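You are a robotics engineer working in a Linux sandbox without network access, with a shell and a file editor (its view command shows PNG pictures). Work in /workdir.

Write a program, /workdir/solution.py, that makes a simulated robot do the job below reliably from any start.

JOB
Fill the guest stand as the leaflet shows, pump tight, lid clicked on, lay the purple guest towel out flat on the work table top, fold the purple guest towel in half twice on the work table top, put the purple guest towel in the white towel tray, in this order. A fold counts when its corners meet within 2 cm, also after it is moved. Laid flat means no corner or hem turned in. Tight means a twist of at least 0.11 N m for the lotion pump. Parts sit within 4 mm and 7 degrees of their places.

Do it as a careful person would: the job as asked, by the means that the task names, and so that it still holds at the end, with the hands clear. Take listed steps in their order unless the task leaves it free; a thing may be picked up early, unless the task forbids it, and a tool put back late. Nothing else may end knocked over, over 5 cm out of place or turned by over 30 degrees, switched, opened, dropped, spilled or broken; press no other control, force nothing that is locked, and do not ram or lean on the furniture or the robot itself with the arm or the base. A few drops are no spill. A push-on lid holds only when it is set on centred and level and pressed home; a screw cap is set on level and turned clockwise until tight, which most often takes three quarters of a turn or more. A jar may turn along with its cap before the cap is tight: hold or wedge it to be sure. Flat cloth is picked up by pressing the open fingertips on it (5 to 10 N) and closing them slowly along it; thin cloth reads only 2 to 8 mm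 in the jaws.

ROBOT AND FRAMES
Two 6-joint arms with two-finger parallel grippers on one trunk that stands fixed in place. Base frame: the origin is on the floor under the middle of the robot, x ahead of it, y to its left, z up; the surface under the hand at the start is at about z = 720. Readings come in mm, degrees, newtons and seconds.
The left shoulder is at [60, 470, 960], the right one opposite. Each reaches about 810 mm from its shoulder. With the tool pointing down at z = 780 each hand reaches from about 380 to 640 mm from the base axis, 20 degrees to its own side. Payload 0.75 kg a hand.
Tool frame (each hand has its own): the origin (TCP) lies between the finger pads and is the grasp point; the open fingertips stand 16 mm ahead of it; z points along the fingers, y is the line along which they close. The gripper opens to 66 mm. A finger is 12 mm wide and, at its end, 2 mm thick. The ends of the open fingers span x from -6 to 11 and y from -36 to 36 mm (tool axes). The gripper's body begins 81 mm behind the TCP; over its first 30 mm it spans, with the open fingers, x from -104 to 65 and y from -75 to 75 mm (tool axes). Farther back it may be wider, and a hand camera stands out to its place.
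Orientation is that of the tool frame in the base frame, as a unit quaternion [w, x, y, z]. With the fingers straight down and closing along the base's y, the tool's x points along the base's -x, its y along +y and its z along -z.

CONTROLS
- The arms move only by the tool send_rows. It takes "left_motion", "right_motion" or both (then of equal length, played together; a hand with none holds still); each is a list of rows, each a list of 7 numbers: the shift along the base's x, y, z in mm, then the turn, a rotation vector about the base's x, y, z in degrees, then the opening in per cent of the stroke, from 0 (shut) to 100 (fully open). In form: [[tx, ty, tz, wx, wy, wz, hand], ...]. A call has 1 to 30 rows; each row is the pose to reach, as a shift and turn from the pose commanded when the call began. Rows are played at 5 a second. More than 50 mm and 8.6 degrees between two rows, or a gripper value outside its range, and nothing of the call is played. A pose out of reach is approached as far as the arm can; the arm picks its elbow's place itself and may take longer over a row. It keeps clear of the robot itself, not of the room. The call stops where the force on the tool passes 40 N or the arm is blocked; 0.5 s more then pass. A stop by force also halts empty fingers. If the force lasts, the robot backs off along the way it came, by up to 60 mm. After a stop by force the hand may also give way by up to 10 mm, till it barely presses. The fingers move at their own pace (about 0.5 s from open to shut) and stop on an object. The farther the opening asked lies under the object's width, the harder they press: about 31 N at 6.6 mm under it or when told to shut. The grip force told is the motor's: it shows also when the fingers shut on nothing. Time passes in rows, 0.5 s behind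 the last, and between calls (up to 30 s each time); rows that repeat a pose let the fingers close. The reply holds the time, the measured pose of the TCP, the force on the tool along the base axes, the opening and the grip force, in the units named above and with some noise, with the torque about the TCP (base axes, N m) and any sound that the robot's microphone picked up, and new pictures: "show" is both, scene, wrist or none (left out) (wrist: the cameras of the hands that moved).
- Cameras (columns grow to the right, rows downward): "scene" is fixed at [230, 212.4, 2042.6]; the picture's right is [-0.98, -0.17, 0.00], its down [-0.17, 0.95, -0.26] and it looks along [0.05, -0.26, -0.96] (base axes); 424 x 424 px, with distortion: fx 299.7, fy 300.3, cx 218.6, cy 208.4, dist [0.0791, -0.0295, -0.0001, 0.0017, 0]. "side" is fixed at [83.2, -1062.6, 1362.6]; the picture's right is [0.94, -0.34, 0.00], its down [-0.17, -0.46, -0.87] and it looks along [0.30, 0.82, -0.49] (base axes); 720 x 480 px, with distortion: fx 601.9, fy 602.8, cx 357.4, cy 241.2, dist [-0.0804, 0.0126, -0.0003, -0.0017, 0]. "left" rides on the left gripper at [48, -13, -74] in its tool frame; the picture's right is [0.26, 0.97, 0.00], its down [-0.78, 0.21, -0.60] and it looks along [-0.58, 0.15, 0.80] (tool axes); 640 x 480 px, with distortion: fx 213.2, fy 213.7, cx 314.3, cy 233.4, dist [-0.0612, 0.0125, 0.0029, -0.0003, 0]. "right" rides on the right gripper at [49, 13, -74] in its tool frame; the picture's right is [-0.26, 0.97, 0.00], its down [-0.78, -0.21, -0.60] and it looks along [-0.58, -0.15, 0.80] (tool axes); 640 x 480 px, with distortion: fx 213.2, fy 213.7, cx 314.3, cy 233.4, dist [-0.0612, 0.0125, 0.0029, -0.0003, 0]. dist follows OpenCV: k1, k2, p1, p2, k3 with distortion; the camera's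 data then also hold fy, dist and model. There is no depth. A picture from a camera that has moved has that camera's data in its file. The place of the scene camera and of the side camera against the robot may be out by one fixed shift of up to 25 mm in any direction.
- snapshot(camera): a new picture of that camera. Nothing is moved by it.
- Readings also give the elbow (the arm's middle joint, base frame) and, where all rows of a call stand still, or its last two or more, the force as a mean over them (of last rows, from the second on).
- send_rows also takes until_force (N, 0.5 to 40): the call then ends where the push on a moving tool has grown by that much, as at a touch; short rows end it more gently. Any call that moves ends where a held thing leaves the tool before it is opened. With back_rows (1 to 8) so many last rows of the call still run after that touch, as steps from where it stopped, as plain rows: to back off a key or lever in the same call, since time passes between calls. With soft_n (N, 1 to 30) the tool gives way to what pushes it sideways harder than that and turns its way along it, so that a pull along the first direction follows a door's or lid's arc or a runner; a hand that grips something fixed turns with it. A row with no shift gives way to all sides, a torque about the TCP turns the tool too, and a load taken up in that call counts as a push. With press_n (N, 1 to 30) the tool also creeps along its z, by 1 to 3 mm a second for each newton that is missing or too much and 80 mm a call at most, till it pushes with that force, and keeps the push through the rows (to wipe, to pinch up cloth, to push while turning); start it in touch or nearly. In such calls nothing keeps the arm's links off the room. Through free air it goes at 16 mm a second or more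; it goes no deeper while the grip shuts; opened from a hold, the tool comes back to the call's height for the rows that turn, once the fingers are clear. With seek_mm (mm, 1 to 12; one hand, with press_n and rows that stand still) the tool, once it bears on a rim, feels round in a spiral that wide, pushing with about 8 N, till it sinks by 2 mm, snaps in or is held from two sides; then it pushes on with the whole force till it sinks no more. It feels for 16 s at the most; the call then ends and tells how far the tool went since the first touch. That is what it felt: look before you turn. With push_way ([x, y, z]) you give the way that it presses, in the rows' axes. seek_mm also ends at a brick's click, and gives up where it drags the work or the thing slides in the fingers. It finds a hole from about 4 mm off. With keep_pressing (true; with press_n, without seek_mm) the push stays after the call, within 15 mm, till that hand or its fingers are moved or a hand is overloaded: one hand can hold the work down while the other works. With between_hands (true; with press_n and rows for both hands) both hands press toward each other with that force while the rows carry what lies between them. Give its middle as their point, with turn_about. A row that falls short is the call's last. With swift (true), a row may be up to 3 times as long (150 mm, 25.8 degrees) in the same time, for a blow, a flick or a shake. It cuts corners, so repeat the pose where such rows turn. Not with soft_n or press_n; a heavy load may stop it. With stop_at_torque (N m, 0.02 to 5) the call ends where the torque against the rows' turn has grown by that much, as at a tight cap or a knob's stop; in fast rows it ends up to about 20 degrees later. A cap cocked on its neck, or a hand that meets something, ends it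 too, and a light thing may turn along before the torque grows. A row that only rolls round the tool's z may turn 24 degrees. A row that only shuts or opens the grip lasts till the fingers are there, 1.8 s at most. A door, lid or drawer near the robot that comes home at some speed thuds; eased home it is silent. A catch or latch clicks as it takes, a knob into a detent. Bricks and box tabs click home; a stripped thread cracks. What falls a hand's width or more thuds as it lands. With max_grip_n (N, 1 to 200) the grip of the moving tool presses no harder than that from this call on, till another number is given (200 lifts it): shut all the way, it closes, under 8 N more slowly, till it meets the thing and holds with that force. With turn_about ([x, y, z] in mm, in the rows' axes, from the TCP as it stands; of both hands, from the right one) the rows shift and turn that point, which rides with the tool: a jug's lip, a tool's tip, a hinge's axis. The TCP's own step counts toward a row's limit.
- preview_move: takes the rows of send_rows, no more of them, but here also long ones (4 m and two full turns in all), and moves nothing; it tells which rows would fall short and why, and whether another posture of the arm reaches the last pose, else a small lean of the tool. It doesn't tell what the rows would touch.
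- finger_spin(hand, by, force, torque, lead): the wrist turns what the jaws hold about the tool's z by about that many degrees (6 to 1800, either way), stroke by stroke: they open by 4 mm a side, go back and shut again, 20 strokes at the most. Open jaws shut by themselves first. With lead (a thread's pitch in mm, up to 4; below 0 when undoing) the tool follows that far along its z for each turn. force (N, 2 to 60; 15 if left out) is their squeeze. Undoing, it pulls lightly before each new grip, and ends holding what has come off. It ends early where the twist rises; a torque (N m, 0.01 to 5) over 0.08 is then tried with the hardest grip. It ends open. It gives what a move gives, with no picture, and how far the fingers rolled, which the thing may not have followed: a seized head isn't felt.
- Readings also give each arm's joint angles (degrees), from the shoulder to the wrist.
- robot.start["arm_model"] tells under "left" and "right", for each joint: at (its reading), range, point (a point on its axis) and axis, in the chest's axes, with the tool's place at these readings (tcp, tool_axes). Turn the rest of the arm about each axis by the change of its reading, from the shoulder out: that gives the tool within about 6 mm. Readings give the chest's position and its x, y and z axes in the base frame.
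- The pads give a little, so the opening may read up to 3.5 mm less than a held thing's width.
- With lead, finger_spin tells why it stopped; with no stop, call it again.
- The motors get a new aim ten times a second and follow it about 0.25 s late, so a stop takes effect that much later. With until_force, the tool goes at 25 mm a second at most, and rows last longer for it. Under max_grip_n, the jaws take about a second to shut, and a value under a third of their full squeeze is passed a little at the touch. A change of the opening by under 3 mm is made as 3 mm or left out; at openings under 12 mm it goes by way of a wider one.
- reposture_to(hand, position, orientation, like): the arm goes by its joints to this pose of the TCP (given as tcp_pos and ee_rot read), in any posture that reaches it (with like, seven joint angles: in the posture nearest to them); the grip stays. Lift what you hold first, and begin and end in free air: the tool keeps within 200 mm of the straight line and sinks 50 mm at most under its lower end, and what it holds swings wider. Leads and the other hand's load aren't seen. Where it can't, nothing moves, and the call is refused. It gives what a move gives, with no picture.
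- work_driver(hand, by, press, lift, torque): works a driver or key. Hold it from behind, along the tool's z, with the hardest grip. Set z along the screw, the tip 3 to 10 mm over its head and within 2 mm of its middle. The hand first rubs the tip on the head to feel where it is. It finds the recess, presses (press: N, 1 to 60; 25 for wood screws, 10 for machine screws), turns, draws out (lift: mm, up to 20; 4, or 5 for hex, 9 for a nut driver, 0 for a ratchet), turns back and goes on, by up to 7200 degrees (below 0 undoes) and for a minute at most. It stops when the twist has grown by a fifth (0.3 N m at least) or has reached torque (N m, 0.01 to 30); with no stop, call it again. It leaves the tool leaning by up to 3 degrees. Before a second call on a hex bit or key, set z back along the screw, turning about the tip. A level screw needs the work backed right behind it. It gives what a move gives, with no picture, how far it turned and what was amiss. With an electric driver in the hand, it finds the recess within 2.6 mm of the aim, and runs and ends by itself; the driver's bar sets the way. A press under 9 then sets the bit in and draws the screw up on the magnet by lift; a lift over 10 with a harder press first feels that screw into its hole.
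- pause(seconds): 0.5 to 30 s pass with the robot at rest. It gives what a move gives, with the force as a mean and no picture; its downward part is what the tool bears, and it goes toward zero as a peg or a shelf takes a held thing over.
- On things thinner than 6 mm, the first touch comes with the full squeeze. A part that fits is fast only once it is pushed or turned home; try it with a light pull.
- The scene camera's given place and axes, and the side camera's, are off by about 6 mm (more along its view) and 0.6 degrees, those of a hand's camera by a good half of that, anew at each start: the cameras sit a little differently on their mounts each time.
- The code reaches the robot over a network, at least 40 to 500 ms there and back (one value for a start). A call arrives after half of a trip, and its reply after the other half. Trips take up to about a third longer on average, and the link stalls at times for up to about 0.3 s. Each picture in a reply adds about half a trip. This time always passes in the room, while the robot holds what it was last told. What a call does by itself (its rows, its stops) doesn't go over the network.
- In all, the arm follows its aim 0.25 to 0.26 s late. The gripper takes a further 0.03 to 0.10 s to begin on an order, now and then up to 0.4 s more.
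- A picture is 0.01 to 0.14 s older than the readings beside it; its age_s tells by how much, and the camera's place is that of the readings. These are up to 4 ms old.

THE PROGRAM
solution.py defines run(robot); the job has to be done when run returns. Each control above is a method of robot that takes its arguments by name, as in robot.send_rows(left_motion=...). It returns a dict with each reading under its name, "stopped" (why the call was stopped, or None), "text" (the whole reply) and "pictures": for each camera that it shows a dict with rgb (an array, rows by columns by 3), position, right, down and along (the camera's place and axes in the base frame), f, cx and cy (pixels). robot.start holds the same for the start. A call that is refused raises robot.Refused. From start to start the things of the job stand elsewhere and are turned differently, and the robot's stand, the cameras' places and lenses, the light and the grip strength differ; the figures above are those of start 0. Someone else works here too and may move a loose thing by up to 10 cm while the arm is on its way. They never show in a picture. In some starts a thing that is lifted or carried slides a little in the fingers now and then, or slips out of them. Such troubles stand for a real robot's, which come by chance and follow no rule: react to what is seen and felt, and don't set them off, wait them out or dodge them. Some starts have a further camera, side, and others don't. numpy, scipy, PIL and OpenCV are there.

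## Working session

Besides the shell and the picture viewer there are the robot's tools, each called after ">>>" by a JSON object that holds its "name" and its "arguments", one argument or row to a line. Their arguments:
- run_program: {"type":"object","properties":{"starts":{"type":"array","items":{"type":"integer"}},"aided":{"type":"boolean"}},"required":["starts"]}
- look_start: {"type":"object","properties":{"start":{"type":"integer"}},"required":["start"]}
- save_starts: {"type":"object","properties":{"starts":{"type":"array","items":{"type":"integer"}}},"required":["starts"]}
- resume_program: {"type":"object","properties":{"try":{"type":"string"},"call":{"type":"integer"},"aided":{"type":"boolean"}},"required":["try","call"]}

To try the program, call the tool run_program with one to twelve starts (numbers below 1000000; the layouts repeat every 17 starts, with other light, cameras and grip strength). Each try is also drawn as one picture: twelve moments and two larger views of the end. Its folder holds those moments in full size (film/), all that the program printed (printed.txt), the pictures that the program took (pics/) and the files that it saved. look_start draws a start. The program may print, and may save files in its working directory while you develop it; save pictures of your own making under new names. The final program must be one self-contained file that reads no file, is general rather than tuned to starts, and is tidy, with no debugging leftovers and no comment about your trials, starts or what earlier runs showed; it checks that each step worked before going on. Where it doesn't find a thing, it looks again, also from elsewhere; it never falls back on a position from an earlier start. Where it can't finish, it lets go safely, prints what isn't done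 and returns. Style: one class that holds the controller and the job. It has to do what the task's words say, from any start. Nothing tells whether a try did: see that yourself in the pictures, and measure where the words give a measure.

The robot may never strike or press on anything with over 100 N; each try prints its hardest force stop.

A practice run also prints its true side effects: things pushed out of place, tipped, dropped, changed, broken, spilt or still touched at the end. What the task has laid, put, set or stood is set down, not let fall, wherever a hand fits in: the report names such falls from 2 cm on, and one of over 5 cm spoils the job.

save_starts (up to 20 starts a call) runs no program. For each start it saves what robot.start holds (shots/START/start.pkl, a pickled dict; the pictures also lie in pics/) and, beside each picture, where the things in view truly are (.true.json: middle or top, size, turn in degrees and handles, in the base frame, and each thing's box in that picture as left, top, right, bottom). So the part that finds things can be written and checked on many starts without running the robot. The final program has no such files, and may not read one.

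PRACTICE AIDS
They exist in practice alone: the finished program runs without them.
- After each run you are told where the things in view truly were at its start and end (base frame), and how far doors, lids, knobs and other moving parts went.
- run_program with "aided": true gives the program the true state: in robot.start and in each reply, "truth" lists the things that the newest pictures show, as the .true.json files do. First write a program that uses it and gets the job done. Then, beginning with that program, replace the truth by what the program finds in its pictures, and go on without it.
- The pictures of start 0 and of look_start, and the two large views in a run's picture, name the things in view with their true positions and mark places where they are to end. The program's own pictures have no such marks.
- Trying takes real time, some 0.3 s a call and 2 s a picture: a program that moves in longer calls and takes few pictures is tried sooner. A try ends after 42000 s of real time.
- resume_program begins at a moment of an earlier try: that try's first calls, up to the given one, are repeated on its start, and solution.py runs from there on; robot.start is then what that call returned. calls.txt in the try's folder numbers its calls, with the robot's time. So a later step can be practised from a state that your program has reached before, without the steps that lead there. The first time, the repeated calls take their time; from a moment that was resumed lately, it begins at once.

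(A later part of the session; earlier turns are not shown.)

```bash
cd /workdir; ls dev | head -150; wc -l dev/{core,arms,shapes,things,cloth,job_base,job_stand,job_towel,job_main}.py; ls
```

```text
arms.py
both.sh
build.py
cloth.py
core.py
dry.py
dry.sh
dv.py
e1.py
e10.py
e11.py
e12.py
e13.py
e14.py
e15.py
e2.py
e20.py
e21.py
e3.py
e4.py
e5.py
e6.py
e7.py
e8.py
e9.py
ed.py
hooks.py
job_base.py
job_main.py
job_stand.py
job_towel.py
job_towel_old.txt
lg.py
lib.py
mock.py
mount.pkl
p1.py
p2.py
p3.py
p4.py
replay.py
shapes.py
sm.py
sp.py
ss.py
stops.py
t1.py
t10.py
t11.py
t12.py
t13.py
t14.py
t15.py
t16.py
t17.py
t18.py
t19.py
t2.py
t20.py
t21.py
t22.py
t23.py
t24.py
t25.py
t26.py
t27.py
t28.py
t29.py
t3.py
t30.py
t31.py
t32.py
t33.py
t34.py
t35.py
t36.py
t37.py
t38.py
t39.py
t4.py
t40.py
t41.py
t42.py
t43.py
t44.py
t45.py
t46.py
t47.py
t48.py
t49.py
t5.py
t50.py
t51.py
t52.py
t53.py
t54.py
t55.py
t56.py
t57.py
t58.py
t59.py
t6.py
t60.py
t61.py
t62.py
t63.py
t64.py
t65.py
t66.py
t67.py
t68.py
t69.py
t7.py
t70.py
t8.py
t9.py
things.py
vis0.py
   214 dev/core.py
    92 dev/arms.py
    84 dev/shapes.py
   221 dev/things.py
   124 dev/cloth.py
   285 dev/job_base.py
   693 dev/job_stand.py
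   456 dev/job_towel.py
    67 dev/job_main.py
  2236 total
dev
pics
runs
shots
solution.py
start0
summ.py
v
```

```bash
cd /workdir/dev; cat job_base.py job_main.py arms.py
```

```text
# ---------------------------------------------------------------- the job

class Trouble(Exception):
    """A step that could not be done."""


class Slipped(Trouble):
    """The load is no longer in the fingers."""


class Job:
    """Drives both arms, keeps an estimate of where they and the things are, and does the job.

    The estimate is a Kalman filter. Per arm it holds six joint offsets, a shift and a small error
    that changes with posture; per board (the stand and the trays) its place and turn on the table."""

    DRIFT = np.array([1.0, 1.0, 1.0, 0.25, 0.25, 0.25])
    PLAY, CREEP = 0.1, 0.01

    def __init__(self, robot):
        self.robot, self.reply = robot, robot.start
        self.arm = {hand: arm_of(robot.start, hand) for hand in HANDS}
        self.q = {hand: self.arm[hand]['at'] for hand in HANDS}
        self.opening = {hand: STROKE for hand in HANDS}
        self.part = {'left': np.arange(15), 'right': 15 + np.arange(15)}
        self.part.update({name: 30 + 3 * k + np.arange(3) for k, name in enumerate(BOARDS)})
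        self.state, self.cov = np.zeros(39), np.eye(39)
        self.known, self.empty = set(), {'dish', 'flask', 'mug', 'socket'}
        self.table = {hand: np.array([200.0, 160, 100]) for hand in HANDS}
        self.trail = {hand: TRAIL.copy() for hand in HANDS}
        self.trail_cov = {hand: TRAIL_SPREAD[:, None] ** 2 * np.diag([2, 1, 1, 1]) for hand in HANDS}
        self.aim, self.goal, self.stands, self.load, self.in_hand = {}, {}, {}, None, None
        self.mount, self.fresh, self.heard = {}, dict(robot.start['pictures']), ''
        self.adrift, self.taken_at, self.halved, self.fold = set(), None, False, None
        for hand in HANDS:
            self.first_guess(hand)
            self.take(robot.start, hand)
            self.guess_aim(hand)
            self.fit_mount(hand, robot.start['pictures'][hand])

    # ------------------------------------------------------------ where the hands are

    def first_guess(self, hand):
        """The joints may be off by degrees, but over the table the tool's place is off by millimetres only."""
        arm = self.arm[hand]
        q, _ = arm_joints(arm, frame([440, 250 if hand == 'left' else -300, 820], tool_axes()), arm['at'], 30)
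        mix = np.eye(15)
        mix[6:9, :6] = -arm_pose(arm, q)[1][:3]
        spread = np.r_[[1.8] * 6, [3.5] * 3, self.DRIFT]
        self.cov[np.ix_(self.part[hand], self.part[hand])] = mix @ np.diag(spread ** 2) @ mix.T

    def reading(self, hand):
        w, x, y, z = self.reply[hand + '_ee_rot']
        return frame(self.reply[hand + '_tcp_pos'], Rotation.from_quat([x, y, z, w]).as_matrix())

    def take(self, reply, hand):
        self.reply = reply
        q, _ = arm_joints(self.arm[hand], self.reading(hand), np.array(reply[hand + '_joint angles'])[JOINTS])
        kept, drift = np.exp(-np.linalg.norm(q - self.q[hand]) / 60), self.part[hand][9:]
        self.state[drift] *= kept
        self.cov[drift] *= kept
        self.cov[:, drift] *= kept
        self.cov[drift, drift] += (1 - kept ** 2 + self.PLAY * (kept < 0.999)) * self.DRIFT ** 2
        self.cov[range(30, 39), range(30, 39)] += self.CREEP * np.tile([1, 1, 0.1], 3) * (kept < 0.999)
        self.trail_cov[hand][:, 0, 0] += 0.002 * (kept < 0.999) + 0.25 * (1 - kept) ** 2
        self.q[hand] = q

    def error_rows(self, hand, q):
        """The rows that give, from the state, how far the tool lies from its reading at q."""
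        rows = np.zeros((6, len(self.state)))
        rows[:, self.part[hand]] = np.c_[arm_pose(self.arm[hand], q)[1], np.eye(6, 3), np.eye(6)]
        return rows

    def pose(self, hand):
        """Where the tool truly is."""
        return nudged(arm_pose(self.arm[hand], self.q[hand])[0], self.error_rows(hand, self.q[hand]) @ self.state)

    def joints_for(self, hand, goal, q=None):
        """The readings at which the tool truly is at goal, and the room they leave to their limits."""
        q = self.q[hand] if q is None else q
        for _ in range(2):
            error = self.error_rows(hand, q) @ self.state
            q, room = arm_joints(self.arm[hand], nudged(goal, -error), q)
        return q, room

    def gap(self, hand):
        return self.reply[hand + '_opening']

    def push(self, hand):
        """How hard the hand presses down, in newtons."""
        return self.reply.get(hand + '_mean force', self.reply[hand + '_force'])[2]

    # ------------------------------------------------------------ moving

    def call(self, control, **arguments):
        """Use a control and take in its readings; gives why the robot stopped, or None."""
        reply = getattr(self.robot, control)(**arguments)
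        self.fresh = dict(reply.get('pictures') or {})
        self.heard += ''.join(line for line in reply['text'].splitlines() if line.startswith('heard'))
        for hand in HANDS:
            self.take(reply, hand)
        stopped = reply['stopped'] or ('the way is out of reach' if 'out of reach' in reply['text'] else None)
        if stopped:
            say('  STOP', len(self.robot.log), reply['stopped'], extra(reply))
            for hand in (hand for hand in HANDS if hand + '_motion' in arguments):
                self.guess_aim(hand)
                self.adrift.add(hand)
        return stopped

    def glide(self, paths, openings=None, speed=150.0, show=False, touch=False, pressed=False, **options):
        """Move hands through lists of true poses, together; returns why the robot stopped, or None.

        While a joint moves it is commanded ahead by as much as it trails, which is learnt on the way.
        With touch the path may end inside something, which the soft arm then presses on; pressed paths
        go on from where the last one ended and are commanded as they are."""
        paths = {hand: [self.goal[hand] if pressed else self.pose(hand)] + list(np.reshape(path, (-1, 4, 4)))
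                 for hand, path in paths.items()}
        legs = np.array([[offset(b, a) for a, b in zip(path, path[1:])] for path in paths.values()])
        legs = np.maximum(np.linalg.norm(legs[..., :3], axis=2) / speed, np.linalg.norm(legs[..., 3:], axis=2) / 36)
        knots = np.r_[0, np.cumsum(legs.max(0) + 1e-3)]
        count = int(np.ceil(5 * knots[-1] + min(2.0, 10 * knots[-1])))
        pace = np.minimum(np.minimum(np.arange(count) + 1, count - np.arange(count)), 3.0)
        times = knots[-1] * np.cumsum(pace) / pace.sum()
        commands, ends, sizes = {}, {}, dict(self.opening)
        for hand, path in paths.items():
            q, way, aims = self.q[hand], np.zeros(6), [self.aim[hand]]
            for pose in along_path(path, knots, times):
                before, q = q, unstretched(self.joints_for(hand, pose, q)[0])
                way = np.clip(way + (q - before) / 0.08, -1, 1) * (not pressed)
                aims.append(self.aim_for(hand, q, way))
            ends[hand], self.goal[hand] = (aims[-1], way, self.aim_for(hand, q, 0 * way)), path[-1]
            commands[hand] = [arm_pose(self.arm[hand], aim)[0] for aim in aims + [ends[hand][2]]]
        self.opening.update(openings or {})
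        for rows in np.array_split(np.arange(1, count + 2), count // 28 + 1):
            motions = {}
            for hand in paths:
                size = np.interp(rows, [0, count], [sizes[hand], self.opening[hand]]) * 100 / STROKE
                motions[hand + '_motion'] = self.rows_for([commands[hand][k] for k in np.r_[rows[0] - 1, rows]], size)
            stopped = self.call('send_rows', show='wrist' if show and rows[-1] > count else 'none', **motions, **options)
            if stopped:
                return stopped
        for hand, (aim, way, self.aim[hand]) in ends.items():
            if touch or pressed:
                continue
            if hand in self.adrift or np.linalg.norm(offset(self.goal[hand], self.pose(hand))[:3]) > 25:
                self.guess_aim(hand)
                self.adrift.discard(hand)
            else:
                self.learn_trail(hand, aim, way)
        return None

    def aim_for(self, hand, q, way):
        """The command under which the joints come to q, moving this way."""
        return q + (trail_terms(self.arm[hand], q, way) * self.trail[hand]).sum(1)

    def learn_trail(self, hand, aim, way):
        terms, cov = trail_terms(self.arm[hand], self.q[hand], way), self.trail_cov[hand]
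        for j in np.flatnonzero(np.abs(way) > 0.99):
            gain = cov[j] @ terms[j] / (terms[j] @ cov[j] @ terms[j] + 0.14 ** 2)
            self.trail[hand][j] += gain * np.clip(aim[j] - self.q[hand][j] - terms[j] @ self.trail[hand][j], -1.5, 1.5)
            cov[j] -= np.outer(gain, terms[j] @ cov[j])

    def guess_aim(self, hand):
        """The robot has chosen the command itself; take it to be the one under which the arm rests where it does."""
        self.aim[hand], self.goal[hand] = self.aim_for(hand, self.q[hand], np.zeros(6)), self.pose(hand)

    @staticmethod
    def rows_for(poses, sizes):
        """Rows that lead from the first pose through the others, within the limits on a row's length and turn."""
        rows, last = [], poses[0]
        for pose, size in zip(poses[1:], sizes):
            step = offset(pose, last)
            last = nudged(last, step / max(1.0, np.linalg.norm(step[:3]) / 49, np.linalg.norm(step[3:]) / 8.4))
            rows.append([*offset(last, poses[0]).tolist(), float(size)])
        return rows

    def move(self, hand, path, opening=None, **options):
        return self.glide({hand: path}, None if opening is None else {hand: opening}, **options)

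    def settle(self, hand, goal, within=0.6, tries=4):
        """Correct the hand until it is at goal."""
        for _ in range(tries):
            error = offset(goal, self.pose(hand))
            if np.linalg.norm(error * [1, 1, 0.5, 1, 1, 0.5]) < within:
                break
            self.move(hand, goal, speed=40)

    def grip(self, openings, rows=3):
        """Change the hands' openings over so many rows, with the arms still."""
        motions = {hand + '_motion': [[0.0] * 6 + [float(s) * 100 / STROKE]
                                      for s in np.r_[np.linspace(self.opening[hand], size, rows + 1)[1:], size]]
                   for hand, size in openings.items()}
        self.opening.update(openings)
        self.call('send_rows', **motions)

    # ------------------------------------------------------------ looking

    def fit_mount(self, hand, pic):
        """Find the camera's true place on the hand from the edges of the fingers."""
        given, edges = inverse(self.reading(hand)) @ camera_pose(pic), finger_edges(self.gap(hand))
        dark = np.ones(len(edges), bool), np.tile([-1.0, 0, 0], (len(edges), 1))
        change = fit_edges(lab_image(pic['rgb']), lambda x: project(pic, nudged(given, x), edges), lambda x, c: dark,
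                           np.zeros(6), [2.5] * 3 + [0.3] * 3, [24, 14, 8, 4, 2])[0]
        self.mount[hand] = nudged(given, change)

    def look(self, hand):
        """A view from the hand's camera, with the estimate brought up to date from the boards in it."""
        pic = self.fresh.pop(hand, None) or self.robot.snapshot(camera=hand)['pictures'][hand]
        view = SimpleNamespace(pic=pic, lab=lab_image(pic['rgb']), cam=self.pose(hand) @ self.mount[hand],
                               hidden=finger_mask(pic, self.mount[hand], self.gap(hand)), hand=hand)
        colour = table_colour(pic, view.cam, view.hidden)
        if colour is not None:
            self.table[hand] = colour
        view.tint = tint_of(pic['rgb'], self.table[hand])
        view.covered = view.hidden | self.load_mask(view)
        for name in sorted(self.known):
            self.sight(view, name)
        return view

    def board(self, name):
        return board_pose(self.state[self.part[name]])

    def fit_board(self, view, name, state, cov):
        """Fit a board's outline in a view; gives the new state and covariance, the share of its edges
        that were found and how many those are."""
        rows = np.r_[self.error_rows(view.hand, self.q[view.hand]), np.eye(len(state))[self.part[name]]]
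        start, spread = rows @ state, rows @ cov @ rows.T
        read = arm_pose(self.arm[view.hand], self.q[view.hand])[0]

        def camera(x):
            return inverse(board_pose(x[6:])) @ nudged(read, x[:6]) @ self.mount[view.hand]

        chords, contrast = board_outline(name, camera(start)[:3, 3], self.empty)
        pixels = project(view.pic, camera(start), chords[:, 0])
        free = ~blocked(apply(board_pose(start[6:]), chords[:, 0]), view.cam[:3, 3], self.cylinders()) & \
            (np.linalg.norm(chords[:, 0] - camera(start)[:3, 3], axis=1) < 480)
        shown = free & (sample(1 - view.covered, pixels, cv2.BORDER_CONSTANT) > 0)
        if shown.sum() < 30:
            return state, cov, 0.0, 0
        doubt = np.sqrt(sum((project(view.pic, camera(start + 0.1 * e), chords[shown, 0]) - pixels[shown]) ** 2
                            for e in np.linalg.cholesky(spread).T).sum(1)) / 0.1
        reaches = [r for r in (30, 20, 12, 8) if r < 4 * np.median(doubt)] + [5, 3]
        x, left, seen, miss = fit_edges(view.lab, lambda x: project(view.pic, camera(x), chords),
                                        lambda x, c: (free & (sample(view.covered, c[:, 0]) == 0), contrast),
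                                        start, spread, reaches)
        if seen.sum() < 30:
            return state, cov, 0.0, 0
        gain = cov @ rows.T @ np.linalg.inv(spread)
        found = miss[seen] < 1.0
        return state + gain @ (x - start), cov - gain @ (spread - left) @ gain.T, found.mean(), found.sum()

    def adopt(self, view, state, cov):
        self.state, self.cov = state, (cov + cov.T) / 2
        view.cam = self.pose(view.hand) @ self.mount[view.hand]

    def sight(self, view, name):
        """Update the estimate from a board; where it fits poorly, the arm or the board may have shifted."""
        state, cov, share, found = self.fit_board(view, name, self.state, self.cov)
        if found and share < 0.75:
            wider, loose = self.cov.copy(), np.r_[self.part[view.hand][9:], self.part[name]]
            wider[loose, loose] += np.r_[3 * self.DRIFT, 2.5, 2.5, 0.8] ** 2
            again = self.fit_board(view, name, self.state, wider)
            if again[2] > share + 0.12:
                state, cov, share, found = again
        if share > 0.55:
            self.adopt(view, state, cov)
        elif found:
            self.find_board(view, name, 0.75, 70)

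    def find_board(self, view, name, least=0.6, edges=30):
        """Search a view for a board, wherever it stands; tells whether it was found."""
        part, fits = self.part[name], []
        for guess in board_guesses(name, view):
            state, cov = self.state.copy(), self.cov.copy()
            state[part], cov[part], cov[:, part] = guess, 0, 0
            cov[part, part] = np.array([20.0, 20.0, 6.0]) ** 2
            fits.append(self.fit_board(view, name, state, cov))
        state, cov, share, found = max(fits, key=lambda fit: fit[3])
        if share < least or found < edges:
            return False
        self.adopt(view, state, cov)
        self.known.add(name)
        return True

    # ------------------------------------------------------------ the whole job

    def free_hands(self):
        """Set down what the hands still hold and open them; a thing that was lost is noted where it fell."""
        if not self.load:
            self.put_down()
        elif not self.holds():
            self.note(self.load, np.r_[self.load_foot()[:2], self.ground(self.load_foot())])
            self.load = None
            self.grip({'right': STROKE})
        elif self.load not in ('pump', 'brush'):
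            self.move('right', lifted(self.pose('right'), 20), speed=40)
            self.set_aside(self.spare_spot(self.load))
        elif self.load == 'pump' and np.linalg.norm(self.load_foot() - self.place_of('pump')) < 25:
            self.let_go()
        else:
            self.put_back()

    def attempt(self, step, *names):
        """Do a step; where it goes wrong, free the hands and begin it again."""
        for _ in range(3):
            try:
                return step(*names)
            except Trouble as trouble:
                print(f'{trouble}; trying again'); say('NOTE', trouble, len(self.robot.log))
                self.free_hands()
        return step(*names)

    def find_towel_tray(self):
        self.locate_board('left', 'white tray', [420, 280])
        self.look_down('left', self.board('white tray')[:2, 3] + [-30, -130], 230, -50)

    def work(self):
        steps = [('find the things', self.survey),
                 ('stand the mug in its well', self.seat, 'mug'),
                 ('stand the flask in its well', self.seat, 'flask'),
                 ('set the pump on the flask', self.set_pump),
                 ('screw the pump tight', self.screw_pump),
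                 ('turn the nozzle to the front', self.face_nozzle),
                 ('take the lid off the stand', self.park, 'lid'),
                 ('stand the toothbrush in its socket', self.stand_brush),
                 ('turn the bristles', self.face_bristles),
                 ('stand the pot in its well', self.seat, 'pot'),
                 ('stand the dish in its well', self.seat, 'dish'),
                 ('click the lid on', self.close_pot),
                 ('lay the soap in its dish', self.lay_soap),
                 ('find the towel tray', self.find_towel_tray),
                 ('lay the towel out and fold it twice', self.fold_towel),
                 ('put the towel in its tray', self.stow_towel)]
        try:
            while steps:
                say('==', steps[0][0], '(%d)' % mark(self, self.robot), self.reply['time'])
                self.attempt(*steps[0][1:])
                steps.pop(0)
                if len(steps) == 3: self.look_down('right', self.board('stand')[:3, 3]); say('STAND', [rel(self.robot, n)[5:] for n in list(NAMES)[:8]])
        except (Trouble, self.robot.Refused) as trouble:
            print(f'Given up: {trouble}. Not done: {", ".join(step[0] for step in steps)}.'); say('NOTE given up', trouble)
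        for step, *names in [(self.free_hands,)] + [(self.stand_by, hand) for hand in HANDS]:
            try:
                step(*names)
            except (Trouble, self.robot.Refused) as trouble:
                print(trouble)


def run(robot):
    Job(robot).work()


# ---------------------------------------------------------------- the arms

HANDS = ('left', 'right')
SIDE, OTHER = {'left': 1, 'right': -1}, {'left': 'right', 'right': 'left'}
TABLE = 720.0
STROKE = 66.0
TIP = np.array([3.7, 0.0, 14.7])                          # middle of the fingertips in the tool frame
PAD = np.array([2.0, 0.0, 14.7])                          # where a round thing's axis passes between them
PEDESTAL = (180.0, 833.0)                                 # front and top of the robot's own stand
HEADINGS = sorted(range(-120, 121, 10), key=abs)          # the ways that a hand may face, the best first
JOINTS = [0, 1, 3, 4, 5, 6]
LEAST = np.array([-360, -360, 24, -360, 8, -360])         # the elbow and the wrist are never to be straight

# A moving joint trails its command by: an offset, sag per load, friction, and friction per load (degrees).
TRAIL = np.array([[0, 0, 0.2, 0], [0, 1.35, 0.3, 0.5], [0, 0.7, 0.43, 0], [0, 0, 0.1, 0], [0, 0, 0.2, 0], [0, 0, 0.18, 0]])
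TRAIL_SPREAD = np.array([[0.3, 0, 0.07, 0], [0.7, 0.3, 0.15, 0.2], [0.5, 0.4, 0.1, 0.1], [0.3, 0, 0.05, 0],
                         [0.4, 0, 0.07, 0], [0.3, 0, 0.07, 0]])


def arm_of(start, hand):
    model = start['arm_model'][hand]
    chest = frame(start['chest position'], np.array(start['chest axes']).T)
    tool = frame(model['tcp'], Rotation.from_matrix(np.array(model['tool_axes']).T).as_matrix())
    return {'axes': unit(np.array(model['axis'])[JOINTS]) @ chest[:3, :3].T,
            'points': apply(chest, np.array(model['point'])[JOINTS]), 'tool': chest @ tool,
            'at': np.array(model['at'])[JOINTS], 'range': np.maximum(np.array(model['range'])[JOINTS], LEAST[:, None])}


def arm_pose(arm, q):
    """The tool's pose at the joint angles q, and its change per degree of each joint."""
    pose, axes, points = np.eye(4), [], []
    for axis, point, angle in zip(arm['axes'], arm['points'], q - arm['at']):
        axes.append(pose[:3, :3] @ axis)
        points.append(apply(pose, point))
        spin = turn(axis * angle)
        pose = pose @ frame(point - spin @ point, spin)
    pose = pose @ arm['tool']
    return pose, np.r_[np.radians(np.cross(axes, pose[:3, 3] - np.array(points))).T, np.transpose(axes)]


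def trail_terms(arm, q, way):
    """Per joint, what the numbers of TRAIL are multiplied with at q, when it moves this way (-1 to 1)."""
    pose, slopes = arm_pose(arm, q)
    load = (slopes[2] + np.radians(np.cross(slopes[3:].T, -100 * pose[:3, 2]))[:, 2]) / np.radians(400)
    return np.c_[np.ones(6), load, way, way * np.abs(load)]


def arm_joints(arm, goal, q, rounds=12):
    """Joint angles near q that bring the tool to goal, and the room they leave to their limits."""
    scale = np.array([1, 1, 1, 4, 4, 4.0])
    for _ in range(rounds):
        pose, slopes = arm_pose(arm, q)
        error, slopes = offset(goal, pose) * scale, slopes * scale[:, None]
        if np.abs(error).max() < 0.02:
            return q, np.min([q - arm['range'][:, 0], arm['range'][:, 1] - q])
        step = np.linalg.solve(slopes.T @ slopes + 0.01 * np.eye(6), slopes.T @ error)
        q = q + step * min(1.0, 30 / np.abs(step).max())
    return q, -np.abs(error).max()


def unstretched(q):
    """The joint angles q with the wrist drawn in toward the shoulder, if the elbow would else be too straight."""
    return q + max(0.0, LEAST[2] - q[2]) * np.array([0, -0.5, 1, 0, -0.5, 0])


def tool_axes(heading=0.0, lean=0.0, sideways=0.0):
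    """Fingers down with the camera looking toward heading, then leant that way and to the left of it."""
    return turn([0, 0, heading]) @ turn([0, -lean, 0]) @ turn([sideways, 0, 0]) @ np.diag([-1.0, 1, -1])


def heading_of(pose):
    return np.degrees(np.arctan2(-pose[0, 1], pose[1, 1]))


def tool_at(point, axes, held=TIP):
    """The tool pose that brings held, a point in the tool frame, to point."""
    return frame(np.asarray(point, float) - axes @ held, axes)


def lifted(pose, height):
    return frame(pose[:3, 3] + [0, 0, height], pose[:3, :3])


def along_path(poses, knots, times):
    """Poses at the given times on the polyline through poses, which are passed at the times knots."""
    out = []
    for t in times:
        k = min(np.searchsorted(knots, t, 'right') - 1, len(poses) - 2)
        out.append(nudged(poses[k], offset(poses[k + 1], poses[k]) * (t - knots[k]) / (knots[k + 1] - knots[k])))
    return out
```

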